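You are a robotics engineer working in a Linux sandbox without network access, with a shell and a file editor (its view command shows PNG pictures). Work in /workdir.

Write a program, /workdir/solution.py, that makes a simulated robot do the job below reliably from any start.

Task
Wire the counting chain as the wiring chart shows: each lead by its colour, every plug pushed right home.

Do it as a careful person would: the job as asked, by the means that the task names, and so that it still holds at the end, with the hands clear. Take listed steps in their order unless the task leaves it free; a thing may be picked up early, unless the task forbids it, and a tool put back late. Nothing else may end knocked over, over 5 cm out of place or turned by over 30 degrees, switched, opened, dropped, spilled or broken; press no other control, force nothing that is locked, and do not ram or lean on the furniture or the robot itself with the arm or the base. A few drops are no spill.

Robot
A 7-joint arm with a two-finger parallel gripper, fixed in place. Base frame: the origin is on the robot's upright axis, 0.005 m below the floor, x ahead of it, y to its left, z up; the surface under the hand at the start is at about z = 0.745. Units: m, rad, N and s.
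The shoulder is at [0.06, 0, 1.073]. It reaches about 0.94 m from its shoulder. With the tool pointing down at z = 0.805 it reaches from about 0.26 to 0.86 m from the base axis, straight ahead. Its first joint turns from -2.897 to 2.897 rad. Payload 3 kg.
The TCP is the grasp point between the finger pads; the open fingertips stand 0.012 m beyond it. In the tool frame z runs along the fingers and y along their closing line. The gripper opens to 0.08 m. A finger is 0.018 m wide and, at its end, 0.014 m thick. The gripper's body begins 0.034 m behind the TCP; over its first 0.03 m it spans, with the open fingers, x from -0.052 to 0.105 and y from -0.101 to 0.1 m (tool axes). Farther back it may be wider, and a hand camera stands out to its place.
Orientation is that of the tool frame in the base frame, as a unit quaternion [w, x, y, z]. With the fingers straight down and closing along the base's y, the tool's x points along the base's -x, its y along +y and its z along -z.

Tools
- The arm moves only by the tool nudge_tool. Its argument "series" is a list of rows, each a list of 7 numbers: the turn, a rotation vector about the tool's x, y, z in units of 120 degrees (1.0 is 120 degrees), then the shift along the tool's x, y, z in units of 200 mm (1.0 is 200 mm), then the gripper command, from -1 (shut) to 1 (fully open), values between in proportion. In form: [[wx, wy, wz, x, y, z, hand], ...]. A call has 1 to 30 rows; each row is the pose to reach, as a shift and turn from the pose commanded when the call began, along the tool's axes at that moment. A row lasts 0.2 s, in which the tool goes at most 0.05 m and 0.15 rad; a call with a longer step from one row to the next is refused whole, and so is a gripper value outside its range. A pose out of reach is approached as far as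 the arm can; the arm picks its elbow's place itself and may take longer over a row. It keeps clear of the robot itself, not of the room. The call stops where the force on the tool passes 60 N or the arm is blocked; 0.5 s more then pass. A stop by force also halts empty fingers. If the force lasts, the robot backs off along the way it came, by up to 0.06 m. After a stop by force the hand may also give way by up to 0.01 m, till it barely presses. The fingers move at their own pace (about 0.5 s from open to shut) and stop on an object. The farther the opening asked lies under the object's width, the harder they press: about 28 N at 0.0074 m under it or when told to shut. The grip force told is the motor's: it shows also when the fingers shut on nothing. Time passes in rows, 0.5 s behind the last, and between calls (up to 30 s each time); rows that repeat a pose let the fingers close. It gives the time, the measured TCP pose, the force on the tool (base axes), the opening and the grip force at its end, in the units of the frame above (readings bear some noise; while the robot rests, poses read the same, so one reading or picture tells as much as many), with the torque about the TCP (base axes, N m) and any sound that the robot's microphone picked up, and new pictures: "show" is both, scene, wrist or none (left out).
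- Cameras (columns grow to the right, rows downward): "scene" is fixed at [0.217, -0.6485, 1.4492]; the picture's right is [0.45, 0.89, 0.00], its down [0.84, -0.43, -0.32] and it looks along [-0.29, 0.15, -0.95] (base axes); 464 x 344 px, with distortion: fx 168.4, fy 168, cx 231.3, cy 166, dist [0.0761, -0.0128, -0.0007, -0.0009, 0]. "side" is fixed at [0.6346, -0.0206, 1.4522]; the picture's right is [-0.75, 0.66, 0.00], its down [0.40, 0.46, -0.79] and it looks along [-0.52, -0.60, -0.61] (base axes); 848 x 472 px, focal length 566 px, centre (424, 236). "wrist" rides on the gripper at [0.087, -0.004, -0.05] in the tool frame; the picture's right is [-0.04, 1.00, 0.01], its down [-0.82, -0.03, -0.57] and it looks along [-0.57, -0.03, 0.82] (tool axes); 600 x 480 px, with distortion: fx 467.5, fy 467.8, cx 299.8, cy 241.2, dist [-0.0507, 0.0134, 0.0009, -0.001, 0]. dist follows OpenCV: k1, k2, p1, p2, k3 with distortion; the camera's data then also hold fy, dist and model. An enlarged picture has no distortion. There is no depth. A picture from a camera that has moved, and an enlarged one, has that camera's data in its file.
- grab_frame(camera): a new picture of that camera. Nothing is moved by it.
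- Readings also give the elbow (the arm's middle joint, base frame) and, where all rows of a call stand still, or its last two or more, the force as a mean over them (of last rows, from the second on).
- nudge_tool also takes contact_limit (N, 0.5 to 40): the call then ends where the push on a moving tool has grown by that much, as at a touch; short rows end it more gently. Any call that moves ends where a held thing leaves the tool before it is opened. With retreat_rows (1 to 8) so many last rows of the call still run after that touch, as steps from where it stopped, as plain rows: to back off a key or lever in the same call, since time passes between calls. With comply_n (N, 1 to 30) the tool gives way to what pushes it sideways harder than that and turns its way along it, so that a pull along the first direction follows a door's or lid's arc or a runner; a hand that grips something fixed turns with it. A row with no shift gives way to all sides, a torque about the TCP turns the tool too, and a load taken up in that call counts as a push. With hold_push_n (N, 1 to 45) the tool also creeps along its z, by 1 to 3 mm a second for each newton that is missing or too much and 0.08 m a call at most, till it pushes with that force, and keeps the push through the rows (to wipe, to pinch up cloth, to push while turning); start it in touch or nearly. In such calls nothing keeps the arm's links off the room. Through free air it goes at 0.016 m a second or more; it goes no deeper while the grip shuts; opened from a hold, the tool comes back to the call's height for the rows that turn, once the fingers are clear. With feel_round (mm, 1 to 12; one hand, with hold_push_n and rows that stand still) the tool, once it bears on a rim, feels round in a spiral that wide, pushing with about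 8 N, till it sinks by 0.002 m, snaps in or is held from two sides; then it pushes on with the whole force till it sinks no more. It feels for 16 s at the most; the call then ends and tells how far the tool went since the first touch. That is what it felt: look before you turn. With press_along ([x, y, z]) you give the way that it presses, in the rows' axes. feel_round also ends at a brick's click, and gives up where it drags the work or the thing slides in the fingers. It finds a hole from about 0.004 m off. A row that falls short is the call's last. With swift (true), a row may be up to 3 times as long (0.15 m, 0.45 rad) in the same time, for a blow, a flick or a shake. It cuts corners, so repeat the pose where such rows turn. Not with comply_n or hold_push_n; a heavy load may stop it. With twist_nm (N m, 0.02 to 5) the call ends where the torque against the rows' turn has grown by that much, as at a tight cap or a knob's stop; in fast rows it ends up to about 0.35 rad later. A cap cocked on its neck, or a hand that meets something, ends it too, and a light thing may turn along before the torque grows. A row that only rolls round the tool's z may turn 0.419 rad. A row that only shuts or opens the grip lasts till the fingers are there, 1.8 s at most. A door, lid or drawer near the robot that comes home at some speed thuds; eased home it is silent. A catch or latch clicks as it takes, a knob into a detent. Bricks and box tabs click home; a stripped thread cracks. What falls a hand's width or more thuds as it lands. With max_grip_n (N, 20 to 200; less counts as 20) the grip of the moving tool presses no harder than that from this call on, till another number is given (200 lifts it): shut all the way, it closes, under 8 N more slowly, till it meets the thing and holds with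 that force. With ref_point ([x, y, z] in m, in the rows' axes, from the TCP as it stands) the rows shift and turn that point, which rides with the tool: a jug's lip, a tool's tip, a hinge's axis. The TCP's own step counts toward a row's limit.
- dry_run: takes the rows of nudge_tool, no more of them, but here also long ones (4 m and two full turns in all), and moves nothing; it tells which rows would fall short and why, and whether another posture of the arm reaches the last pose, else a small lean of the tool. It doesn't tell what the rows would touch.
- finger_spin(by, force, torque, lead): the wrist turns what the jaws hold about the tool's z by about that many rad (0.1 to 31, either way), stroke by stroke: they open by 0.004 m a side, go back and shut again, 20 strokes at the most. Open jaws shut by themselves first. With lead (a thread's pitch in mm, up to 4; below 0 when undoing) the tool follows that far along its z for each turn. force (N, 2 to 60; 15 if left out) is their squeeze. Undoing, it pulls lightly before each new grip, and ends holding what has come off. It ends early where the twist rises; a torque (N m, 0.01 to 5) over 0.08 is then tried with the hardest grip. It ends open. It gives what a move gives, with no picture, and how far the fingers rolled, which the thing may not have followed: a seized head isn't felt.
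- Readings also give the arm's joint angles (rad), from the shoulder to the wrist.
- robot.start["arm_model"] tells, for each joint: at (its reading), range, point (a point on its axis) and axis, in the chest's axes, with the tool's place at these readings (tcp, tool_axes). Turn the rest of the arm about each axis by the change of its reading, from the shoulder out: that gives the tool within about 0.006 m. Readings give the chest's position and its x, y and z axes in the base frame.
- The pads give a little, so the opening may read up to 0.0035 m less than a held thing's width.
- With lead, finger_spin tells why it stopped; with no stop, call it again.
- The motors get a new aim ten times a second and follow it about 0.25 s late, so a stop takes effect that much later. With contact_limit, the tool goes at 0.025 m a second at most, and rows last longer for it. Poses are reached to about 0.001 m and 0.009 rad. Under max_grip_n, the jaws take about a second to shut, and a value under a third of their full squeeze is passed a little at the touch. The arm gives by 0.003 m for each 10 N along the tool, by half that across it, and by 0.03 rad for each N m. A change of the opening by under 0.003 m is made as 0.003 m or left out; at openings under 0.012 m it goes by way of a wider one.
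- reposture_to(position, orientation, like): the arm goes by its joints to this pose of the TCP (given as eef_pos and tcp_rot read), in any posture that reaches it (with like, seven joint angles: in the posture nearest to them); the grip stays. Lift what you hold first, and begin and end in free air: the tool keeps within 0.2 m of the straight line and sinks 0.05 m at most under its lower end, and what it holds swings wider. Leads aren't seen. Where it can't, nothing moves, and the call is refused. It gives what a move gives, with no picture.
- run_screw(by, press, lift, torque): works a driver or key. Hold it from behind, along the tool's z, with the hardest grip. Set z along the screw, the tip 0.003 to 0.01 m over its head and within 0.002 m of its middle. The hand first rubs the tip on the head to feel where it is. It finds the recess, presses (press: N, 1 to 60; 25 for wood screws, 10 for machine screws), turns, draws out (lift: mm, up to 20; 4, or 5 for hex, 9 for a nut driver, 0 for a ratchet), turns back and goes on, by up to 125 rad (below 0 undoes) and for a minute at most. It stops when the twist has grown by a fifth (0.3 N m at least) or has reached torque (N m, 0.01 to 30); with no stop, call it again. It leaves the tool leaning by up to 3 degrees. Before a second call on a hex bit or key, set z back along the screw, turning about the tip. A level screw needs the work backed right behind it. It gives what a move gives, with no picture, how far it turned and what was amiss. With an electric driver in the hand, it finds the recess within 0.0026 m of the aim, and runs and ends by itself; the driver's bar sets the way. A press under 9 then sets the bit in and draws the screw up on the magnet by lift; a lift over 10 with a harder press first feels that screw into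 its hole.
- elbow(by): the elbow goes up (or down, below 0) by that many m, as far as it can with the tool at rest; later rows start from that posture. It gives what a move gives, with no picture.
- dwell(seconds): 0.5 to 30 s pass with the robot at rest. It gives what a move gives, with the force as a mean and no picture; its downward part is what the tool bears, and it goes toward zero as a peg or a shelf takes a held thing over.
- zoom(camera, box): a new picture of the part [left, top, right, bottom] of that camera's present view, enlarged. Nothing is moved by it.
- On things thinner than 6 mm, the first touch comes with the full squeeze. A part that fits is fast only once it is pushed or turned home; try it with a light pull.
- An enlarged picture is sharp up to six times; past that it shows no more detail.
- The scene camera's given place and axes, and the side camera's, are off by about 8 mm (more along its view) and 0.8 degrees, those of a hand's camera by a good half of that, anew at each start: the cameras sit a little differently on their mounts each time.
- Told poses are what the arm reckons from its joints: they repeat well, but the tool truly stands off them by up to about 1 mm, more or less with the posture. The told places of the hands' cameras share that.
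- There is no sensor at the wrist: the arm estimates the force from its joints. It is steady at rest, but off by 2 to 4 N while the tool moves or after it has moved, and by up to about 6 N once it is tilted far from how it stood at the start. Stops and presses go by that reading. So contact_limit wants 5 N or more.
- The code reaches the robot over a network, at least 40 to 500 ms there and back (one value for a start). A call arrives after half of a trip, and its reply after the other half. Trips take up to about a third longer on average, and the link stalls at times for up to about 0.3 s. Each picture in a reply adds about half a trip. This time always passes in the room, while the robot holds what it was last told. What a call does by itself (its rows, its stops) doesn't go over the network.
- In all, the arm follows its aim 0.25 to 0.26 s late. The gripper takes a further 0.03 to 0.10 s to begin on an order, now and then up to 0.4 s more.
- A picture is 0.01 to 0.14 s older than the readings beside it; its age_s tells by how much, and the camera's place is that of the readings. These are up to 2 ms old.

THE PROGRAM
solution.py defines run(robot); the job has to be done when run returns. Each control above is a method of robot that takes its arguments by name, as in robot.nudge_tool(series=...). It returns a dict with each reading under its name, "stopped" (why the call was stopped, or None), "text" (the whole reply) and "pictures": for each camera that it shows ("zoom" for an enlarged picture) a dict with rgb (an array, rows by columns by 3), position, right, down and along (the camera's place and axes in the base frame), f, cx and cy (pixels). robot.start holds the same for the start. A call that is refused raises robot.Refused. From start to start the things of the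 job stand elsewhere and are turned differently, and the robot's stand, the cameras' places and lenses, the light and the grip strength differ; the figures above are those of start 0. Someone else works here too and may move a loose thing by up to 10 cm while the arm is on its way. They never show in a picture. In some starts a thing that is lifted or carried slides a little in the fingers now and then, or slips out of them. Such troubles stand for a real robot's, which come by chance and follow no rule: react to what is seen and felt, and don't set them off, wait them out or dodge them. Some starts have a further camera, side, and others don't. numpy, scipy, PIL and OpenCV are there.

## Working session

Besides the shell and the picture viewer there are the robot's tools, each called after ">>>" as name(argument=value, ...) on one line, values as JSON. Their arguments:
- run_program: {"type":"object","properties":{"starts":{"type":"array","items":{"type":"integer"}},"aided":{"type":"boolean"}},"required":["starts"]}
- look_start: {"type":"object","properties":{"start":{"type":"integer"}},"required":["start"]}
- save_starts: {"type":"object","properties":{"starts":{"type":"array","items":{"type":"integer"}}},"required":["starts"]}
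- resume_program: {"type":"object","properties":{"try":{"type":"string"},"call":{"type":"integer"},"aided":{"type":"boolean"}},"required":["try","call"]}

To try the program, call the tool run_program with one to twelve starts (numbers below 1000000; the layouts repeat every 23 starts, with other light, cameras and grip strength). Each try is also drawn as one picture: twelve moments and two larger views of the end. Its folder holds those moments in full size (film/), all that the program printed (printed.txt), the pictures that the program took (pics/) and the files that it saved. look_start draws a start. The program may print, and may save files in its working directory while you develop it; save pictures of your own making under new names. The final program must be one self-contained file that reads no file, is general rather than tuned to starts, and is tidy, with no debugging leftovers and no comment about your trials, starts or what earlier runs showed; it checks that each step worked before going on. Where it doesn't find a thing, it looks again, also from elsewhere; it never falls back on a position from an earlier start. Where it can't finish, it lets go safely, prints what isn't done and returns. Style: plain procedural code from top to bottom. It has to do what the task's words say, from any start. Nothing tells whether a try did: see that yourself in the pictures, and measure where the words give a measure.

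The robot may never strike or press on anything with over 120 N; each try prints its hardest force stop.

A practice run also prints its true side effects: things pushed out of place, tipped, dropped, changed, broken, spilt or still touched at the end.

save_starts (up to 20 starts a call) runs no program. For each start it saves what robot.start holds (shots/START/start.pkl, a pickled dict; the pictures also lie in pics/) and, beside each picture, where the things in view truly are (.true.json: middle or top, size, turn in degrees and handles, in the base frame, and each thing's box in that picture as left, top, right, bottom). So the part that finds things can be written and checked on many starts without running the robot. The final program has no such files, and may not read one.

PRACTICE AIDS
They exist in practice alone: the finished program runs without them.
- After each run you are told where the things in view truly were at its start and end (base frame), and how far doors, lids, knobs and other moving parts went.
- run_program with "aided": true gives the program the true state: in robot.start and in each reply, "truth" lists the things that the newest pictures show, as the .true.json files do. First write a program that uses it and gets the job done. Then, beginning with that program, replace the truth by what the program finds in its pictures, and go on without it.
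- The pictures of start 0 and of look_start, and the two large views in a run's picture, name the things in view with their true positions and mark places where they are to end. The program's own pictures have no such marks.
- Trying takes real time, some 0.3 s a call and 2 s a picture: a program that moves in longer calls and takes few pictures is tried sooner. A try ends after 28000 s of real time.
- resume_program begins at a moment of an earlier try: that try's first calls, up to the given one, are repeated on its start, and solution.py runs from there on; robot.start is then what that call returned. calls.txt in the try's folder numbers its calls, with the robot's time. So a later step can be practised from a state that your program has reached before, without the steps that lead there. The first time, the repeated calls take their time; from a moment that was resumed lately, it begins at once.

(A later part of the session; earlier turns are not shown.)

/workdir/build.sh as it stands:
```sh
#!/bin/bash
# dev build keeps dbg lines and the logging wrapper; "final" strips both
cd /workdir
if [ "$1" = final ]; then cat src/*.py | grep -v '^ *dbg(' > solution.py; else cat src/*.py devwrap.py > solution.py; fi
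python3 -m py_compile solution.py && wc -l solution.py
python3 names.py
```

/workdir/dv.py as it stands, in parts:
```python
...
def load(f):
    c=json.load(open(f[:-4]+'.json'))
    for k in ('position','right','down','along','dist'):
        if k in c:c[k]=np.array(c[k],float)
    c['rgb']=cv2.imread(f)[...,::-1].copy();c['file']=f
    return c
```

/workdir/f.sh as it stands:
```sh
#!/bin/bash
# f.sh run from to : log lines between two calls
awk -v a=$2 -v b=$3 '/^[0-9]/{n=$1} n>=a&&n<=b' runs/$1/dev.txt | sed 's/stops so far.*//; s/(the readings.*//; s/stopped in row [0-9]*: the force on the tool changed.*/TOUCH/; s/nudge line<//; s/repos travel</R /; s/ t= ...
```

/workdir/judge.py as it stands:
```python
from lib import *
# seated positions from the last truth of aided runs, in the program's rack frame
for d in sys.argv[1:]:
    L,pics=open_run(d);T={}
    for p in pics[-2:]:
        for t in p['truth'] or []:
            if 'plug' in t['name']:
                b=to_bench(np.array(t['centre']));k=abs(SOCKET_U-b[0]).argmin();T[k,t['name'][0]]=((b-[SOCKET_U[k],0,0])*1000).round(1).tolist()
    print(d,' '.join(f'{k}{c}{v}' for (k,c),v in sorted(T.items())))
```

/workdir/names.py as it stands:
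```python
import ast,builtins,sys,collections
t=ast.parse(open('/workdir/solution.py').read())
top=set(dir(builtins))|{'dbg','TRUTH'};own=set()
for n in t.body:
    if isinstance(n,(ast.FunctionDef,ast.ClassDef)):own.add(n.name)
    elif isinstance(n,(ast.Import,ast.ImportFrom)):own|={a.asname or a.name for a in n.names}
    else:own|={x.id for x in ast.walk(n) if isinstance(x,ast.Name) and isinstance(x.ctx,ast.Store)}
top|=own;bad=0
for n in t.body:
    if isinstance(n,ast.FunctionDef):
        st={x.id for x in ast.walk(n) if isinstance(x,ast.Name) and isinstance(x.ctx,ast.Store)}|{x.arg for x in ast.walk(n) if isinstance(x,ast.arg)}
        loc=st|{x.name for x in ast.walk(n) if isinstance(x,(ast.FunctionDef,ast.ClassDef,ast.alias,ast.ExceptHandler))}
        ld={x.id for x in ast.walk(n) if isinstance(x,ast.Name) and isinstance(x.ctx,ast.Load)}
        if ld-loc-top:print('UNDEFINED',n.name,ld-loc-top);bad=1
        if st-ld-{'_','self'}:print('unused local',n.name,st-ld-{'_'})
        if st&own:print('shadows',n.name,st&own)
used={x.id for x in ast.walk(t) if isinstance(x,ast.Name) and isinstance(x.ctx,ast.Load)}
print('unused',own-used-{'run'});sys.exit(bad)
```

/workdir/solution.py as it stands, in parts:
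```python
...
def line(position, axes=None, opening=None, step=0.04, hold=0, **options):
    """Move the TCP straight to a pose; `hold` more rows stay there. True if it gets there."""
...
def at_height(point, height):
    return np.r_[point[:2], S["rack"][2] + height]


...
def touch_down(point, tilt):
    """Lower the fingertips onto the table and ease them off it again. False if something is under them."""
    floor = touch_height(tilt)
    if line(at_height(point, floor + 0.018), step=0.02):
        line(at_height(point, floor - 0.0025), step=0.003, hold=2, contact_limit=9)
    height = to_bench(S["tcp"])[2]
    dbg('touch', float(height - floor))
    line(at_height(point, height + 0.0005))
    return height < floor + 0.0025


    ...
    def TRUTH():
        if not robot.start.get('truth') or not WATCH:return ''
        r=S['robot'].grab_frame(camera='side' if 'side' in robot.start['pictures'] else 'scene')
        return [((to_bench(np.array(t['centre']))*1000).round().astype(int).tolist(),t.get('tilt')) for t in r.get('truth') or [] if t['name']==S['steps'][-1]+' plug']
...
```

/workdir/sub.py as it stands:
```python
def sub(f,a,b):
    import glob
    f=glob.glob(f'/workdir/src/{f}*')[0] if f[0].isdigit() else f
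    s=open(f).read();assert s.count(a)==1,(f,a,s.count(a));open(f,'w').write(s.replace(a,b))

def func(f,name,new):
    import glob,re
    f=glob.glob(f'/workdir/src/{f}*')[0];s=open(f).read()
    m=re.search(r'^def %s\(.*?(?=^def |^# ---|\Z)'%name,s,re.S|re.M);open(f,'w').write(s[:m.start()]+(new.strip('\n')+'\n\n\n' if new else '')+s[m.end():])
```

```bash
cd /workdir && python3 - <<'EOF'
import pickle,numpy as np,glob
rows=[]
for d in sorted(glob.glob('runs/01[78]_start*')):
    L=pickle.load(open(d+'/log.pkl','rb'));rack=L['S']['rack'];sh=L['S']['shoulder']
    dist=(rack[:2]-sh[:2])@[np.cos(rack[3]),np.sin(rack[3])]
    lat=(rack[:2]-sh[:2])@[np.sin(rack[3]),-np.cos(rack[3])]
    worst=0
    for i,(n,kw,r,st) in enumerate(L['log']):
        if 'haul' in st and ('carry' in st or st[:2]==['line','line']) and 'ease_posture' not in st and 'eef_pos' in r:
            p=np.array(r['eef_pos']);q=np.array(r['joint angles'])
            rows.append((np.linalg.norm((p-sh)[:2]),p[2]-rack[2],abs(q[2]),abs(q[0]),q[3]))
            worst=max(worst,abs(q[2]))
    print(d[-3:],round(dist,2),round(lat,2),round(worst,1),end=' | ')
rows=np.array(rows);print()
for lo,hi in ((0.1,0.2),(0.2,0.35),(0.35,0.5)):
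    for r0 in np.arange(0.38,0.7,0.04):
        m=(rows[:,1]>lo)&(rows[:,1]<=hi)&(rows[:,0]>r0)&(rows[:,0]<=r0+0.04)
        if m.any():print((lo,hi),round(r0,2),m.sum(),'q3 med %.2f max %.2f  n>1.5: %d q4max %.2f'%(np.median(rows[m,2]),rows[m,2].max(),(rows[m,2]>1.5).sum(),rows[m,4].max()))
EOF
```

```text
124 0.7 -0.2 2.0 | 125 0.67 -0.18 2.7 | 126 0.76 -0.1 2.4 | 127 0.73 -0.14 2.5 | 128 0.69 -0.23 1.8 | 129 0.68 -0.22 2.6 | 130 0.69 -0.17 2.6 | 131 0.73 -0.12 1.2 | 132 0.73 -0.09 2.5 | 133 0.7 -0.12 2.6 | 134 0.72 -0.17 1.6 | 135 0.74 -0.14 2.4 | 136 0.73 -0.1 2.6 | 137 0.67 -0.21 2.7 | 138 0.72 -0.08 1.5 | 139 0.75 -0.09 1.8 | 140 0.72 -0.08 2.2 | 141 0.69 -0.2 2.4 | 142 0.7 -0.22 2.5 | 143 0.72 -0.18 2.0 | 144 0.69 -0.21 1.7 | 145 0.72 -0.16 2.5 | 146 0.72 -0.17 2.8 | 147 0.7 -0.2 2.5 | 
(0.1, 0.2) 0.38 3 q3 med 1.47 max 1.48  n>1.5: 0 q4max 2.82
(0.1, 0.2) 0.42 11 q3 med 1.33 max 1.39  n>1.5: 0 q4max 2.81
(0.1, 0.2) 0.46 38 q3 med 1.23 max 1.38  n>1.5: 0 q4max 2.71
(0.1, 0.2) 0.5 51 q3 med 1.09 max 1.25  n>1.5: 0 q4max 2.60
(0.1, 0.2) 0.54 59 q3 med 0.93 max 1.15  n>1.5: 0 q4max 2.48
(0.1, 0.2) 0.58 76 q3 med 0.40 max 1.08  n>1.5: 0 q4max 2.40
(0.1, 0.2) 0.62 81 q3 med 0.51 max 1.05  n>1.5: 0 q4max 2.26
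(0.1, 0.2) 0.66 44 q3 med 0.50 max 0.90  n>1.5: 0 q4max 2.10
(0.2, 0.35) 0.38 6 q3 med 2.38 max 2.44  n>1.5: 6 q4max 2.92
(0.2, 0.35) 0.42 13 q3 med 2.10 max 2.49  n>1.5: 9 q4max 2.81
(0.2, 0.35) 0.46 29 q3 med 1.94 max 2.31  n>1.5: 16 q4max 2.70
(0.2, 0.35) 0.5 64 q3 med 0.52 max 2.28  n>1.5: 20 q4max 2.61
(0.2, 0.35) 0.54 33 q3 med 0.92 max 2.00  n>1.5: 8 q4max 2.45
(0.2, 0.35) 0.58 30 q3 med 0.80 max 1.56  n>1.5: 1 q4max 2.30
(0.2, 0.35) 0.62 20 q3 med 0.64 max 0.74  n>1.5: 0 q4max 2.17
(0.2, 0.35) 0.66 2 q3 med 0.47 max 0.48  n>1.5: 0 q4max 2.06
(0.35, 0.5) 0.38 6 q3 med 0.55 max 2.65  n>1.5: 2 q4max 2.59
(0.35, 0.5) 0.42 28 q3 med 2.28 max 2.67  n>1.5: 17 q4max 2.70
(0.35, 0.5) 0.46 68 q3 med 0.59 max 2.53  n>1.5: 23 q4max 2.44
(0.35, 0.5) 0.5 95 q3 med 0.50 max 2.79  n>1.5: 22 q4max 2.29
(0.35, 0.5) 0.54 79 q3 med 0.40 max 2.55  n>1.5: 11 q4max 2.22
(0.35, 0.5) 0.58 70 q3 med 0.40 max 2.45  n>1.5: 6 q4max 2.11
(0.35, 0.5) 0.62 30 q3 med 0.34 max 1.31  n>1.5: 0 q4max 1.96
(0.35, 0.5) 0.66 30 q3 med 0.53 max 0.96  n>1.5: 0 q4max 1.70
```

View /workdir/runs/018_start147/film.png

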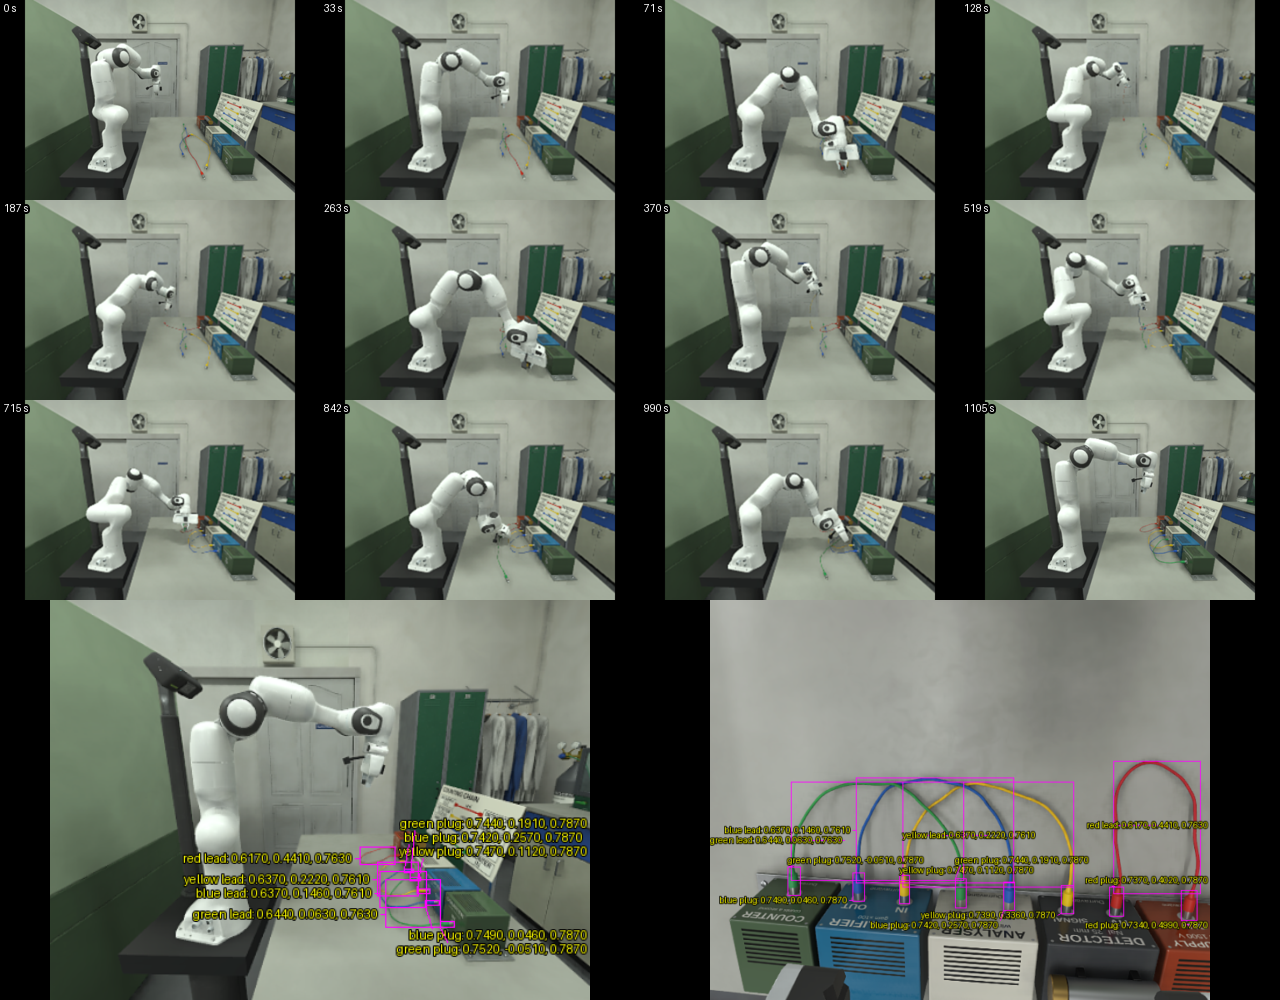

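```bash
cd /workdir && python3 - <<'EOF'
from sub import *
sub('70','line(at_height(point, floor - 0.0025), step=0.003, hold=2, contact_limit=9)','line(at_height(point, floor - 0.0025), step=0.0012, hold=2, contact_limit=9)')
EOF
./build.sh final; grep -c "dbg\|TRUTH" solution.py; grep -n "#" solution.py | grep -v "# -----" | cut -c1-140; ./f.sh 018_start147 336 372 | grep -v "REFUSED\|ease_post" | cut -c1-110
```

```text
1348 solution.py
unused set()
0
15:# The rack of instruments. Its frame: u along the row, v out of the fronts, w up from the table.
22:TABLE_END = 0.57  # the hand keeps within this of the rack's middle
24:# The wiring chart, as each lead's pair of sockets; and each lead's hue in degrees.
28:# A plug's place is the point of its axis where the coloured barrel meets the metal sleeve.
30:BARREL = 0.019  # from that place back to the barrel's shoulder
31:TAIL = 0.029  # ... back to where the cable begins
32:TIP = 0.022  # ... on to the pin's tip
33:SEATED = 0.0115  # ... on to the instrument's front, once it is home
36:# Leaning the hand by TILT keeps its camera off the table and its front off the instruments.
39:BEHIND_BARREL = 0.053  # this far from an instrument, the fingers shut on the cable of a plug in it
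40:SHOULDER_HOME = 0.0452  # ... and they can push on to less than this only if the plug is home
44:HOIST_HEIGHT = 0.48  # a lead that is held by one plug hangs clear of the table
45:HANGS_BEHIND = 0.052  # ... this far behind the fingers
46:GIVE = 0.00035  # the arm gives by about so many metres to each newton
47:TAUT = 9.0  # a pull of so many newtons means that a lead is caught
50:# The table map has one cell per millimetre.
53:S = {}  # what is known about the robot and the bench
827:        # The cable swings about a point further back; the plug is laid down nearly in line with it.
947:        # A plug that can't be made out is taken to lie where its cable ends.
336 haul<carry p=[324.6,214.6,440.6] F=[-1.1,-1.5,3.2] w=12.8  
   # way 6 
337 haul<carry p=[255.3,227.0,400.8] F=[0.6,-0.8,3.7] w=12.8  
   # way 7 
338 haul<carry p=[136.9,209.1,299.8] F=[-0.4,-0.5,3.7] w=12.8  
   # way 8 
340 haul<carry p=[32.7,110.5,129.8] F=[0.3,0.4,3.0] w=12.8  
   # way 9 
344 haul<insert p=[33.0,43.3,53.8] F=[0.5,0.7,2.2] w=12.8  
345 press<insert p=[33.3,39.9,54.0] F=[-0.6,0.9,2.4] w=12.8  
346 press<insert p=[32.3,37.1,53.7] F=[-0.1,0.5,2.6] w=12.8  
347 press<insert p=[32.2,36.9,53.7] F=[0.7,9.0,4.1] w=12.8  
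348 press<insert p=[32.0,36.6,52.8] F=[1.2,16.5,2.6] w=12.8  
   # NOTE 19 0.0 [-1.0,36.6,-0.3]
349 back_off<insert p=[32.0,36.6,52.7] F=[0.1,1.1,2.3] w=12.8  
350 back_off<insert p=[31.7,49.7,53.3] F=[-0.4,-0.2,2.0] w=12.8  
351 haul<insert p=[32.8,42.8,49.7] F=[-0.5,0.4,2.6] w=12.8  
352 press<insert p=[32.9,39.8,49.6] F=[-0.1,0.8,2.0] w=12.8  
353 press<insert p=[33.0,37.3,49.6] F=[-0.2,0.9,2.0] w=12.8  
354 press<insert p=[32.7,36.3,49.3] F=[-0.4,6.4,2.8] w=12.8  
355 press<insert p=[32.6,36.0,47.9] F=[0.3,12.8,2.5] w=12.8  
356 press<insert p=[32.6,35.0,46.5] F=[0.9,17.7,0.5] w=12.8  
   # NOTE 19 0.0 [-0.4,35.0,-6.6]
357 press<work_in p=[33.1,33.9,44.3] F=[-0.3,21.9,0.4] w=12.8  
358 press<work_in p=[33.0,32.8,42.9] F=[-0.9,23.7,-1.3] w=12.9  
359 press<work_in p=[33.1,31.7,41.5] F=[-1.4,23.1,-1.8] w=12.9  
   # NOTE 26 0.0 [0.1,31.7,-11.6]
   # NOTE 22 16 [0.1,31.7,-11.6]
   # NOTE 35 0.0 [0.1,31.7,-11.6]
   # NOTE 35 6 [0.1,31.7,-11.6]
   # NOTE 35 6 [0.1,31.7,-11.6]
   # NOTE 44 0.0 [0.1,31.7,-11.6]
   # NOTE not in 10 0.0129
360 back_off<plug_in p=[32.7,31.6,41.9] F=[-0.4,0.9,2.9] w=12.9  
361 back_off<plug_in p=[33.2,49.5,42.2] F=[0.4,-2.1,1.3] w=12.9  
362 haul<carry p=[33.0,110.0,130.0] F=[-0.6,-1.2,0.3] w=12.9  
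   # way 0 
363 haul<carry p=[-67.3,219.5,130.5] F=[-0.3,-2.8,2.0] w=12.9  
   # way 1 
365 haul<set_down p=[-67.4,219.6,20.6] F=[-0.9,-1.6,6.2] w=12.9  
366 grip<set_down p=[-67.2,220.0,20.0] F=[-0.1,-1.6,3.3] w=26.9  
367 haul<rise p=[-67.2,220.0,85.1] F=[-1.3,-0.6,1.1] w=26.9  
368 haul<rise p=[-67.2,219.9,189.9] F=[-1.3,-1.3,0.6] w=80.0  
369 R overview<survey_table p=[-136.8,250.8,312.8] F=[0.2,-1.2,0.7] w=80.0 dq=0.09 dp=0.5  
370 R overview<survey_table p=[-205.9,282.0,434.9] F=[2.1,-1.9,-0.3] w=80.0 dq=0.02 dp=0.5  
371 grab_ look<overview<survey_table  
372 R overview<survey_table p=[193.1,281.6,434.6] F=[0.9,-1.2,0.3] w=80.0 dq=0.01 dp=1.5  
```

>>> run_program(starts=[2301,2303,2305,2307,2309,2311,2313,2315,2317,2319,2321,2323])

```text
start 2301: the program ran to its end; ended at 914 s after 417 calls; force stops 0; side effects: none; picture: runs/019_start2301/film.png
truly, at the start (base frame, m): red lead middle [0.575, -0.396, 0.746]; red plug middle [0.779, -0.308, 0.749], turned -96.0 degrees; red plug middle [0.391, -0.523, 0.749], turned 124.0 degrees; yellow lead middle [0.666, -0.337, 0.745]; yellow plug middle [0.828, -0.187, 0.749], turned -70.0 degrees; yellow plug middle [0.571, -0.521, 0.749], turned -168.0 degrees; blue lead middle [0.541, -0.216, 0.745]; blue plug middle [0.703, -0.098, 0.749], turned -97.0 degrees; blue plug middle [0.4, -0.372, 0.749], turned -81.0 degrees; green lead middle [0.577, -0.331, 0.745]; green plug middle [0.714, -0.21, 0.749], turned 177.0 degrees; green plug middle [0.419, -0.446, 0.749], turned 176.0 degrees
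truly, at the end (base frame, m): red lead middle [0.725, -0.209, 0.764]; red plug middle [0.851, -0.249, 0.787], turned -133.0 degrees; red plug middle [0.784, -0.319, 0.787], turned 22.0 degrees; yellow lead middle [0.587, -0.37, 0.766]; yellow plug middle [0.738, -0.367, 0.787], turned -134.0 degrees; yellow plug middle [0.583, -0.528, 0.787], turned -134.0 degrees; blue lead middle [0.527, -0.429, 0.762]; blue plug middle [0.537, -0.575, 0.787], turned 175.0 degrees; blue plug middle [0.683, -0.424, 0.787], turned 114.0 degrees; green lead middle [0.479, -0.487, 0.762]; green plug middle [0.47, -0.646, 0.787], turned -127.0 degrees; green plug middle [0.638, -0.471, 0.787], turned 71.0 degrees

start 2303: the program ran to its end; ended at 856 s after 480 calls; force stops 0; side effects: none; picture: runs/019_start2303/film.png
truly, at the start (base frame, m): red lead middle [0.665, 0.011, 0.751]; red plug middle [0.706, 0.232, 0.756], turned -8.0 degrees; red plug middle [0.625, -0.211, 0.756], turned 179.0 degrees; yellow lead middle [0.629, 0.159, 0.752]; yellow plug middle [0.658, 0.36, 0.756], turned 135.0 degrees; yellow plug middle [0.732, -0.023, 0.756], turned 43.0 degrees; blue lead middle [0.513, 0.027, 0.752]; blue plug middle [0.461, 0.242, 0.756], turned 2.0 degrees; blue plug middle [0.496, -0.183, 0.756], turned 165.0 degrees; green lead middle [0.528, 0.141, 0.753]; green plug middle [0.555, 0.359, 0.756], turned -179.0 degrees; green plug middle [0.436, -0.061, 0.756], turned -39.0 degrees
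truly, at the end (base frame, m): red lead middle [0.666, 0.351, 0.769]; red plug middle [0.789, 0.398, 0.794], turned 60.0 degrees; red plug middle [0.779, 0.301, 0.794], turned -158.0 degrees; yellow lead middle [0.653, 0.125, 0.769]; yellow plug middle [0.748, 0.013, 0.793], turned 48.0 degrees; yellow plug middle [0.772, 0.236, 0.793], turned 86.0 degrees; blue lead middle [0.643, 0.062, 0.769]; blue plug middle [0.763, 0.157, 0.794], turned 49.0 degrees; blue plug middle [0.741, -0.053, 0.794], turned -83.0 degrees; green lead middle [0.64, -0.023, 0.768]; green plug middle [0.731, -0.149, 0.794], turned 69.0 degrees; green plug middle [0.756, 0.091, 0.794], turned -170.0 degrees

start 2305: the program ran to its end; ended at 1527 s after 791 calls; force stops 0; side effects: none; picture: runs/019_start2305/film.png
truly, at the start (base frame, m): red lead middle [0.646, 0.248, 0.743]; red plug middle [0.677, 0.471, 0.747], turned -10.0 degrees; red plug middle [0.614, 0.025, 0.747], turned 176.0 degrees; yellow lead middle [0.685, 0.09, 0.744]; yellow plug middle [0.691, 0.311, 0.747], turned -85.0 degrees; yellow plug middle [0.737, -0.114, 0.747], turned 18.0 degrees; blue lead middle [0.55, 0.099, 0.743]; blue plug middle [0.449, 0.269, 0.747], turned -100.0 degrees; blue plug middle [0.543, -0.119, 0.747], turned -19.0 degrees; green lead middle [0.663, 0.072, 0.743]; green plug middle [0.713, 0.29, 0.747], turned 34.0 degrees; green plug middle [0.663, -0.145, 0.747], turned -165.0 degrees
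truly, at the end (base frame, m): red lead middle [0.673, 0.364, 0.761]; red plug middle [0.787, 0.323, 0.785], turned 2.0 degrees; red plug middle [0.793, 0.42, 0.785], turned 109.0 degrees; yellow lead middle [0.672, 0.146, 0.76]; yellow plug middle [0.785, 0.258, 0.785], turned -57.0 degrees; yellow plug middle [0.773, 0.034, 0.785], turned 56.0 degrees; blue lead middle [0.665, 0.079, 0.76]; blue plug middle [0.77, -0.032, 0.785], turned -53.0 degrees; blue plug middle [0.78, 0.179, 0.785], turned 155.0 degrees; green lead middle [0.668, -0.008, 0.759]; green plug middle [0.778, 0.113, 0.785], turned -88.0 degrees; green plug middle [0.765, -0.129, 0.785], turned 153.0 degrees

start 2307: the program ran to its end; ended at 911 s after 466 calls; force stops 0; side effects: none; picture: runs/019_start2307/film.png
truly, at the start (base frame, m): red lead middle [0.632, 0.101, 0.748]; red plug middle [0.696, 0.299, 0.752], turned -50.0 degrees; red plug middle [0.687, -0.098, 0.752], turned 0.0 degrees; yellow lead middle [0.723, 0.214, 0.748]; yellow plug middle [0.688, 0.436, 0.752], turned 4.0 degrees; yellow plug middle [0.759, -0.008, 0.752], turned -6.0 degrees; blue lead middle [0.479, 0.053, 0.748]; blue plug middle [0.523, 0.264, 0.752], turned -33.0 degrees; blue plug middle [0.549, -0.147, 0.752], turned -161.0 degrees; green lead middle [0.565, 0.251, 0.748]; green plug middle [0.591, 0.475, 0.752], turned -158.0 degrees; green plug middle [0.54, 0.028, 0.752], turned -14.0 degrees
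truly, at the end (base frame, m): red lead middle [0.627, 0.405, 0.765]; red plug middle [0.735, 0.485, 0.79], turned 60.0 degrees; red plug middle [0.742, 0.388, 0.79], turned -124.0 degrees; yellow lead middle [0.653, 0.192, 0.766]; yellow plug middle [0.764, 0.099, 0.79], turned -86.0 degrees; yellow plug middle [0.747, 0.322, 0.79], turned -87.0 degrees; blue lead middle [0.652, 0.124, 0.763]; blue plug middle [0.767, 0.033, 0.79], turned 16.0 degrees; blue plug middle [0.753, 0.243, 0.79], turned 111.0 degrees; green lead middle [0.662, 0.047, 0.766]; green plug middle [0.775, -0.064, 0.79], turned 4.0 degrees; green plug middle [0.758, 0.177, 0.79], turned 171.0 degrees

start 2309: the program ran to its end; ended at 842 s after 407 calls; force stops 0; side effects: none; picture: runs/019_start2309/film.png
truly, at the start (base frame, m): red lead middle [0.581, 0.105, 0.745]; red plug middle [0.608, 0.319, 0.749], turned -43.0 degrees; red plug middle [0.607, -0.118, 0.749], turned -159.0 degrees; yellow lead middle [0.705, 0.148, 0.745]; yellow plug middle [0.63, 0.338, 0.749], turned -120.0 degrees; yellow plug middle [0.643, -0.054, 0.749], turned -36.0 degrees; blue lead middle [0.556, 0.259, 0.746]; blue plug middle [0.605, 0.472, 0.749], turned 180.0 degrees; blue plug middle [0.52, 0.045, 0.749], turned 164.0 degrees; green lead middle [0.567, 0.349, 0.745]; green plug middle [0.599, 0.571, 0.749], turned -99.0 degrees; green plug middle [0.556, 0.127, 0.749], turned -16.0 degrees; sample vial middle [0.449, -0.547, 0.986], turned -98.0 degrees
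truly, at the end (base frame, m): red lead middle [0.618, 0.441, 0.763]; red plug middle [0.734, 0.498, 0.787], turned 39.0 degrees; red plug middle [0.737, 0.401, 0.787], turned 156.0 degrees; yellow lead middle [0.637, 0.221, 0.761]; yellow plug middle [0.739, 0.335, 0.787], turned -98.0 degrees; yellow plug middle [0.747, 0.112, 0.787], turned -153.0 degrees; blue lead middle [0.637, 0.146, 0.761]; blue plug middle [0.749, 0.046, 0.787], turned 20.0 degrees; blue plug middle [0.742, 0.256, 0.787], turned -148.0 degrees; green lead middle [0.644, 0.064, 0.763]; green plug middle [0.752, -0.051, 0.787], turned 75.0 degrees; green plug middle [0.743, 0.19, 0.787], turned 142.0 degrees

start 2311: the program ran to its end; ended at 1009 s after 486 calls; force stops 0; side effects: none; picture: runs/019_start2311/film.png
truly, at the start (base frame, m): red lead middle [0.733, -0.056, 0.751]; red plug middle [0.769, 0.161, 0.756], turned 107.0 degrees; red plug middle [0.767, -0.263, 0.756], turned -34.0 degrees; yellow lead middle [0.753, 0.033, 0.753]; yellow plug middle [0.786, 0.24, 0.756], turned 39.0 degrees; yellow plug middle [0.65, -0.166, 0.756], turned 83.0 degrees; blue lead middle [0.574, -0.027, 0.751]; blue plug middle [0.648, 0.178, 0.756], turned 134.0 degrees; blue plug middle [0.58, -0.246, 0.756], turned -12.0 degrees; green lead middle [0.731, 0.215, 0.754]; green plug middle [0.705, 0.435, 0.756], turned -158.0 degrees; green plug middle [0.794, 0.006, 0.756], turned 12.0 degrees; sample vial middle [0.502, -0.706, 0.993], turned -128.0 degrees
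truly, at the end (base frame, m): red lead middle [0.702, 0.3, 0.767]; red plug middle [0.821, 0.35, 0.793], turned -14.0 degrees; red plug middle [0.818, 0.253, 0.793], turned 163.0 degrees; yellow lead middle [0.715, 0.108, 0.771]; yellow plug middle [0.814, 0.188, 0.793], turned -91.0 degrees; yellow plug middle [0.807, -0.036, 0.793], turned -161.0 degrees; blue lead middle [0.7, -0.001, 0.768]; blue plug middle [0.805, -0.102, 0.793], turned -28.0 degrees; blue plug middle [0.812, 0.108, 0.793], turned 137.0 degrees; green lead middle [0.703, -0.083, 0.767]; green plug middle [0.809, 0.042, 0.793], turned -17.0 degrees; green plug middle [0.801, -0.199, 0.794], turned -6.0 degrees

start 2313: the program ran to its end; ended at 897 s after 457 calls; force stops 0; side effects: none; picture: runs/019_start2313/film.png
truly, at the start (base frame, m): red lead middle [0.644, 0.306, 0.738]; red plug middle [0.587, 0.52, 0.741], turned 35.0 degrees; red plug middle [0.675, 0.094, 0.741], turned -27.0 degrees; yellow lead middle [0.656, 0.239, 0.737]; yellow plug middle [0.665, 0.464, 0.741], turned -13.0 degrees; yellow plug middle [0.647, 0.014, 0.741], turned 14.0 degrees; blue lead middle [0.428, 0.244, 0.737]; blue plug middle [0.477, 0.451, 0.741], turned 136.0 degrees; blue plug middle [0.497, 0.045, 0.741], turned 6.0 degrees; green lead middle [0.552, 0.282, 0.737]; green plug middle [0.618, 0.497, 0.741], turned -114.0 degrees; green plug middle [0.517, 0.061, 0.741], turned 2.0 degrees
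truly, at the end (base frame, m): red lead middle [0.624, 0.426, 0.754]; red plug middle [0.735, 0.407, 0.779], turned -38.0 degrees; red plug middle [0.735, 0.504, 0.779], turned 103.0 degrees; yellow lead middle [0.629, 0.226, 0.752]; yellow plug middle [0.735, 0.117, 0.779], turned 89.0 degrees; yellow plug middle [0.736, 0.341, 0.779], turned 102.0 degrees; blue lead middle [0.627, 0.15, 0.754]; blue plug middle [0.735, 0.262, 0.779], turned -10.0 degrees; blue plug middle [0.737, 0.051, 0.779], turned 137.0 degrees; green lead middle [0.633, 0.071, 0.754]; green plug middle [0.738, -0.046, 0.779], turned -64.0 degrees; green plug middle [0.736, 0.196, 0.779], turned 162.0 degrees

start 2315: the program ran to its end; ended at 938 s after 435 calls; force stops 0; side effects: none; picture: runs/019_start2315/film.png
truly, at the start (base frame, m): red lead middle [0.551, 0.142, 0.736]; red plug middle [0.522, 0.356, 0.738], turned -26.0 degrees; red plug middle [0.597, -0.066, 0.738], turned -20.0 degrees; yellow lead middle [0.667, 0.191, 0.734]; yellow plug middle [0.632, 0.409, 0.738], turned -6.0 degrees; yellow plug middle [0.739, -0.021, 0.738], turned -170.0 degrees; blue lead middle [0.498, 0.286, 0.734]; blue plug middle [0.439, 0.502, 0.738], turned -100.0 degrees; blue plug middle [0.557, 0.069, 0.738], turned -73.0 degrees; green lead middle [0.519, 0.11, 0.735]; green plug middle [0.545, 0.316, 0.738], turned -38.0 degrees; green plug middle [0.508, -0.113, 0.738], turned -133.0 degrees
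truly, at the end (base frame, m): red lead middle [0.616, 0.382, 0.751]; red plug middle [0.724, 0.374, 0.776], turned -154.0 degrees; red plug middle [0.72, 0.471, 0.776], turned 132.0 degrees; yellow lead middle [0.625, 0.185, 0.751]; yellow plug middle [0.736, 0.084, 0.776], turned 73.0 degrees; yellow plug middle [0.727, 0.308, 0.776], turned 91.0 degrees; blue lead middle [0.626, 0.113, 0.751]; blue plug middle [0.739, 0.018, 0.776], turned 2.0 degrees; blue plug middle [0.73, 0.229, 0.776], turned 120.0 degrees; green lead middle [0.634, 0.035, 0.752]; green plug middle [0.743, -0.079, 0.776], turned -142.0 degrees; green plug middle [0.733, 0.163, 0.776], turned 142.0 degrees

start 2317: the program ran to its end; ended at 880 s after 356 calls; force stops 0; side effects: none; picture: runs/019_start2317/film.png
truly, at the start (base frame, m): red lead middle [0.065, -0.582, 0.748]; red plug middle [0.275, -0.541, 0.751], turned -50.0 degrees; red plug middle [-0.112, -0.708, 0.751], turned 87.0 degrees; yellow lead middle [0.155, -0.577, 0.748]; yellow plug middle [0.377, -0.581, 0.751], turned -175.0 degrees; yellow plug middle [-0.052, -0.624, 0.751], turned 116.0 degrees; blue lead middle [0.059, -0.538, 0.749]; blue plug middle [0.273, -0.5, 0.752], turned -144.0 degrees; blue plug middle [-0.165, -0.53, 0.751], turned -91.0 degrees; green lead middle [0.337, -0.566, 0.748]; green plug middle [0.549, -0.491, 0.751], turned -166.0 degrees; green plug middle [0.136, -0.662, 0.751], turned 128.0 degrees
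truly, at the end (base frame, m): red lead middle [0.42, -0.569, 0.764]; red plug middle [0.494, -0.678, 0.789], turned -100.0 degrees; red plug middle [0.397, -0.688, 0.789], turned 154.0 degrees; yellow lead middle [0.204, -0.601, 0.763]; yellow plug middle [0.331, -0.694, 0.789], turned -122.0 degrees; yellow plug middle [0.109, -0.718, 0.789], turned -176.0 degrees; blue lead middle [0.143, -0.605, 0.763]; blue plug middle [0.043, -0.724, 0.789], turned -21.0 degrees; blue plug middle [0.253, -0.703, 0.789], turned 38.0 degrees; green lead middle [0.061, -0.618, 0.767]; green plug middle [0.187, -0.709, 0.789], turned -95.0 degrees; green plug middle [-0.054, -0.734, 0.789], turned -174.0 degrees

start 2319: the program ran to its end; ended at 816 s after 388 calls; force stops 0; side effects: none; picture: runs/019_start2319/film.png
truly, at the start (base frame, m): red lead middle [0.289, -0.667, 0.753]; red plug middle [0.508, -0.641, 0.757], turned 104.0 degrees; red plug middle [0.069, -0.669, 0.757], turned -102.0 degrees; yellow lead middle [0.12, -0.621, 0.753]; yellow plug middle [0.333, -0.569, 0.757], turned 102.0 degrees; yellow plug middle [-0.093, -0.589, 0.757], turned -130.0 degrees; blue lead middle [0.201, -0.415, 0.753]; blue plug middle [0.417, -0.464, 0.757], turned -176.0 degrees; blue plug middle [-0.014, -0.356, 0.757], turned -100.0 degrees; green lead middle [0.128, -0.532, 0.753]; green plug middle [0.33, -0.515, 0.757], turned 139.0 degrees; green plug middle [-0.048, -0.416, 0.757], turned -149.0 degrees
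truly, at the end (base frame, m): red lead middle [0.399, -0.616, 0.77]; red plug middle [0.357, -0.73, 0.795], turned -84.0 degrees; red plug middle [0.454, -0.737, 0.795], turned 111.0 degrees; yellow lead middle [0.18, -0.612, 0.768]; yellow plug middle [0.291, -0.726, 0.795], turned -90.0 degrees; yellow plug middle [0.068, -0.71, 0.795], turned 112.0 degrees; blue lead middle [0.108, -0.603, 0.771]; blue plug middle [0.212, -0.72, 0.795], turned -78.0 degrees; blue plug middle [0.002, -0.706, 0.795], turned 150.0 degrees; green lead middle [0.034, -0.605, 0.769]; green plug middle [0.146, -0.716, 0.795], turned -143.0 degrees; green plug middle [-0.095, -0.699, 0.795], turned 127.0 degrees

start 2321: the program ran to its end; ended at 944 s after 483 calls; force stops 0; side effects: none; picture: runs/019_start2321/film.png
truly, at the start (base frame, m): red lead middle [0.678, -0.083, 0.745]; red plug middle [0.775, 0.114, 0.748], turned -40.0 degrees; red plug middle [0.653, -0.291, 0.748], turned -164.0 degrees; yellow lead middle [0.733, 0.121, 0.744]; yellow plug middle [0.75, 0.341, 0.748], turned -28.0 degrees; yellow plug middle [0.763, -0.095, 0.748], turned -169.0 degrees; blue lead middle [0.423, 0.158, 0.744]; blue plug middle [0.526, 0.334, 0.748], turned -75.0 degrees; blue plug middle [0.433, -0.059, 0.748], turned 106.0 degrees; green lead middle [0.635, -0.03, 0.744]; green plug middle [0.605, 0.149, 0.748], turned -123.0 degrees; green plug middle [0.569, -0.235, 0.748], turned -169.0 degrees; sample vial middle [0.535, -0.678, 0.985], turned -135.0 degrees
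truly, at the end (base frame, m): red lead middle [0.683, 0.295, 0.761]; red plug middle [0.798, 0.244, 0.786], turned -32.0 degrees; red plug middle [0.803, 0.34, 0.786], turned 130.0 degrees; yellow lead middle [0.682, 0.059, 0.764]; yellow plug middle [0.783, -0.046, 0.786], turned -54.0 degrees; yellow plug middle [0.794, 0.177, 0.786], turned 94.0 degrees; blue lead middle [0.674, -0.006, 0.762]; blue plug middle [0.79, 0.099, 0.786], turned -33.0 degrees; blue plug middle [0.779, -0.112, 0.786], turned 160.0 degrees; green lead middle [0.678, -0.078, 0.762]; green plug middle [0.774, -0.209, 0.786], turned 87.0 degrees; green plug middle [0.787, 0.033, 0.786], turned 83.0 degrees

start 2323: the program ran to its end; ended at 1316 s after 596 calls; force stops 0; side effects: none; picture: runs/019_start2323/film.png
truly, at the start (base frame, m): red lead middle [0.114, -0.613, 0.748]; red plug middle [0.32, -0.609, 0.752], turned 138.0 degrees; red plug middle [-0.096, -0.62, 0.752], turned 116.0 degrees; yellow lead middle [0.219, -0.669, 0.748]; yellow plug middle [0.444, -0.653, 0.752], turned -91.0 degrees; yellow plug middle [-0.005, -0.686, 0.752], turned -100.0 degrees; blue lead middle [0.129, -0.437, 0.748]; blue plug middle [0.349, -0.46, 0.752], turned -122.0 degrees; blue plug middle [-0.094, -0.421, 0.752], turned -113.0 degrees; green lead middle [0.28, -0.563, 0.748]; green plug middle [0.502, -0.544, 0.752], turned -158.0 degrees; green plug middle [0.074, -0.634, 0.752], turned -155.0 degrees; sample vial middle [-0.587, -0.553, 0.989], turned 120.0 degrees
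truly, at the end (base frame, m): red lead middle [0.429, -0.584, 0.765]; red plug middle [0.463, -0.684, 0.791], turned 4.0 degrees; red plug middle [0.366, -0.691, 0.79], turned -113.0 degrees; yellow lead middle [0.175, -0.598, 0.764]; yellow plug middle [0.301, -0.696, 0.79], turned -81.0 degrees; yellow plug middle [0.077, -0.711, 0.79], turned 4.0 degrees; blue lead middle [0.105, -0.6, 0.766]; blue plug middle [0.222, -0.701, 0.79], turned 94.0 degrees; blue plug middle [0.011, -0.716, 0.79], turned 30.0 degrees; green lead middle [0.023, -0.612, 0.765]; green plug middle [0.156, -0.706, 0.79], turned -36.0 degrees; green plug middle [-0.086, -0.723, 0.79], turned 40.0 degrees
```

```bash
cd /workdir; ls runs/019_start2313 runs/019_start2313/film; head -c 900 runs/019_start2313/calls.txt; for d in runs/019_start*; do echo "$d snaps $(grep -c snap $d/calls.txt) printed: $(cat $d/printed.txt)"; done; ls runs/019_start2313/pics | tail -20 | tr '\n' ' '
```

```text
runs/019_start2313:
calls.txt
film
film.png
pics
printed.txt
solution.py

runs/019_start2313/film:
00_0s.png
01_23s.png
02_65s.png
03_95s.png
04_152s.png
05_198s.png
06_283s.png
07_373s.png
08_513s.png
09_635s.png
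10_829s.png
11_897s.png
1 1.4 s reposture_to
2 1.5 s grab_frame
3 4.0 s reposture_to
4 5.1 s dwell
5 5.2 s grab_frame
6 6.9 s reposture_to
7 8.0 s dwell
8 8.2 s grab_frame
9 10.5 s reposture_to
10 11.6 s dwell
11 11.8 s grab_frame
12 13.7 s reposture_to
13 14.8 s dwell
14 15.0 s grab_frame
15 17.2 s reposture_to
16 18.4 s dwell
17 18.5 s grab_frame
18 22.7 s reposture_to
19 23.0 s grab_frame
20 25.2 s reposture_to
21 26.8 s reposture_to
22 26.9 s grab_frame
23 30.3 s reposture_to
24 31.9 s reposture_to
25 33.4 s nudge_tool
26 37.1 s nudge_tool
27 39.2 s nudge_tool
28 41.7 s reposture_to
29 41.8 s grab_frame
30 43.4 s reposture_to
31 44.8 s reposture_to
32 44.9 s grab_frame
33 48.0 s reposture_to
34 49.6 s reposture_to
35 49.8 s grab_frame
36 51.7 s reposture_to
37 52.9 s nudge_tool
38 54.3 s nudge_tool
39 58.9 s nudge_tool
40 59.8 s nudge_tool
41 61.4 s nudge_tool
42 65.1 s nudge_tool
43 66.7 s nudge_tool
44 68runs/019_start2301 snaps 0 printed: 
runs/019_start2303 snaps 0 printed: 
runs/019_start2305 snaps 0 printed: 
runs/019_start2307 snaps 0 printed: 
runs/019_start2309 snaps 0 printed: 
runs/019_start2311 snaps 0 printed: 
runs/019_start2313 snaps 0 printed: 
runs/019_start2315 snaps 0 printed: 
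runs/019_start2317 snaps 0 printed: 
runs/019_start2319 snaps 0 printed: 
runs/019_start2321 snaps 0 printed: 
runs/019_start2323 snaps 0 printed: 
457_wrist.json 457_wrist.png 491_wrist.json 491_wrist.png 493_wrist.json 493_wrist.png 495_wrist.json 495_wrist.png 497_wrist.json 497_wrist.png 499_wrist.json 499_wrist.png 501_wrist.json 501_wrist.png 503_wrist.json 503_wrist.png 505_wrist.json 505_wrist.png 507_wrist.json 507_wrist.png 
```

```bash
cd /workdir && ls runs | sed 's/_start/ /' | awk '{a[$1]=a[$1]" "$2} END{for(k in a)print k":"a[k]}' | sort | cut -c1-100; python3 judge.py runs/01[345]_start* 2>&1 | cut -c1-260 | tail -30
```

```text
003: 0
004: 0
005: 0
006: 0 11 7
007: 1 10 12 2 3 4 5 6 8 9
008: 13 14 15 16 17 18 19 20 21 22
009: 0 22 3
010: 0 15 17 22 3 9
011: 15 22 3 9
012: 0 11 15 22 3 6 7 9
013: 11 15 22 3 6 7
014: 11 15 22 3 6 7
015: 11 6 7
016: 101 102 103 104 105 106 107 108 109 110 111 112
017: 124 125 126 127 128 129 130 131 132 133 134 135
018: 136 137 138 139 140 141 142 143 144 145 146 147
019: 2301 2303 2305 2307 2309 2311 2313 2315 2317 2319 2321 2323
runs/013_start11 1y[27.0, 39.6, 7.3] 2r[28.6, 55.2, 7.3] 3b[-1.0, 121.5, 7.3] 4g[37.7, 26.7, 7.3] 7b[24.3, 235.6, 7.3] 7r[41.1, 32.9, 7.3] 7y[-28.4, 161.5, 7.3]
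runs/013_start15 0b[-43.8, 289.9, 7.0] 1y[-35.9, 95.9, 7.0] 2g[35.9, 153.6, 7.0] 2r[16.9, 200.8, 7.0] 5b[6.6, 189.5, 7.0] 6y[37.9, 11.3, 7.0] 7g[23.4, 245.8, 7.0] 7r[5.0, 82.9, 8.0]
runs/013_start22 0g[43.3, 206.3, 6.1] 0y[-3.7, 83.0, 6.1] 3b[-29.2, 239.5, 6.1] 3r[-21.8, 152.8, 6.1] 5y[-10.4, 106.7, 7.1] 6g[34.9, 139.6, 6.1] 7b[88.2, 185.1, 6.1] 7r[116.3, 108.1, 6.1]
runs/013_start3 0y[-3.8, 81.7, 7.5] 1g[-16.1, 254.7, 7.5] 2b[26.4, 319.6, 7.5] 2r[10.5, 74.9, 7.5] 4y[39.3, 64.5, 7.5] 5y[-38.6, 65.4, 7.5] 6g[40.3, 312.5, 7.5] 7b[55.7, 243.2, 7.5] 7r[72.5, 108.7, 7.5]
runs/013_start6 0g[-20.7, 26.1, 7.1] 0r[-2.8, 123.2, 7.1] 0y[-98.8, 125.1, 7.1] 2b[11.7, 255.6, 7.1] 4y[28.3, 49.3, 7.1] 5g[-4.2, 137.6, 7.1] 5r[-14.3, 168.3, 7.1]
runs/013_start7 0g[-2.7, 61.9, 7.7] 0y[45.6, 59.5, 7.7] 2r[16.9, 60.5, 7.7] 3b[-37.1, 236.8, 7.7] 4g[33.3, 221.9, 7.7] 6y[40.7, 21.7, 7.7] 7b[65.7, 241.4, 7.7] 7r[20.0, 100.6, 7.7]
runs/014_start11 0g[-74.9, 126.7, 7.3] 1y[27.1, 39.6, 7.3] 2r[28.7, 55.2, 7.3] 3b[0.1, 122.5, 7.3] 4g[37.8, 26.7, 7.3] 7b[19.4, 237.9, 7.3] 7r[41.2, 33.0, 7.3] 7y[-28.3, 161.6, 7.3]
runs/014_start15 0b[-43.6, 290.2, 7.1] 1y[-35.8, 96.2, 7.1] 2g[32.7, 161.6, 7.1] 2r[16.7, 212.0, 7.1] 5b[6.7, 189.5, 7.1] 6y[37.9, 11.2, 7.1] 7g[23.7, 245.7, 7.1] 7r[3.1, 83.7, 8.1]
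runs/014_start22 0g[43.4, 206.0, 6.2] 0y[-0.4, 82.5, 6.2] 3b[-29.1, 239.5, 6.2] 3r[-21.5, 152.8, 6.2] 5y[-11.2, 106.0, 7.2] 6g[35.2, 140.1, 6.2] 7b[88.3, 185.8, 6.2] 7r[116.6, 108.8, 6.2]
runs/014_start3 0y[-0.9, 82.5, 7.5] 1g[-16.2, 254.8, 7.5] 2b[26.2, 319.7, 7.5] 2r[10.3, 75.0, 7.5] 4y[39.5, 67.6, 7.5] 6g[40.2, 312.6, 7.5] 7b[55.5, 243.3, 7.5] 7r[72.4, 108.8, 7.5]
runs/014_start6 0g[-21.6, 25.0, 6.9] 0r[-3.4, 125.1, 6.9] 0y[-98.6, 125.0, 6.9] 2b[11.9, 255.4, 6.9] 4y[28.6, 49.1, 6.9] 5g[-4.9, 138.5, 6.9] 5r[-15.1, 168.2, 6.9]
runs/014_start7 0g[-1.8, 61.2, 7.8] 0y[45.4, 59.7, 7.8] 2r[16.7, 60.6, 7.8] 3b[-37.2, 236.9, 7.8] 4g[33.4, 220.9, 7.8] 6y[40.5, 21.5, 7.8] 7b[65.7, 241.1, 7.8] 7r[19.9, 100.4, 7.8]
runs/015_start11 1y[26.9, 39.6, 7.4] 2r[28.5, 55.1, 7.4] 3b[-1.1, 120.3, 7.4] 4g[37.5, 26.4, 7.4] 7b[22.4, 237.3, 7.4] 7r[40.9, 32.4, 7.4] 7y[-28.4, 161.1, 7.4]
runs/015_start6 0g[-21.4, 24.7, 6.8] 0r[-0.8, 118.6, 6.8] 0y[-98.6, 124.5, 6.8] 2b[12.7, 255.3, 6.8] 4y[28.7, 49.3, 6.8] 5g[-2.9, 138.6, 6.8] 5r[-15.8, 173.4, 6.8]
runs/015_start7 0g[-3.6, 59.3, 7.6] 0y[45.5, 59.9, 7.6] 2r[16.8, 60.8, 7.6] 3b[-37.1, 237.1, 7.6] 4g[30.3, 221.9, 7.6] 6y[40.5, 21.8, 7.6] 7b[65.7, 241.4, 7.6] 7r[19.9, 100.6, 7.6]
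```

```bash
cd /workdir && python3 - <<'EOF'
import cv2,numpy as np
ims=[cv2.imread(f'runs/019_start2313/pics/{n}_wrist.png') for n in range(491,506,2)]
crop=[cv2.resize(im[190:370,230:370],None,fx=2,fy=2,interpolation=cv2.INTER_CUBIC) for im in ims]
cv2.imwrite('v/check2313.png',np.vstack([np.hstack(crop[:4]),np.hstack(crop[4:])]))
EOF
```

```text
(no output)
```

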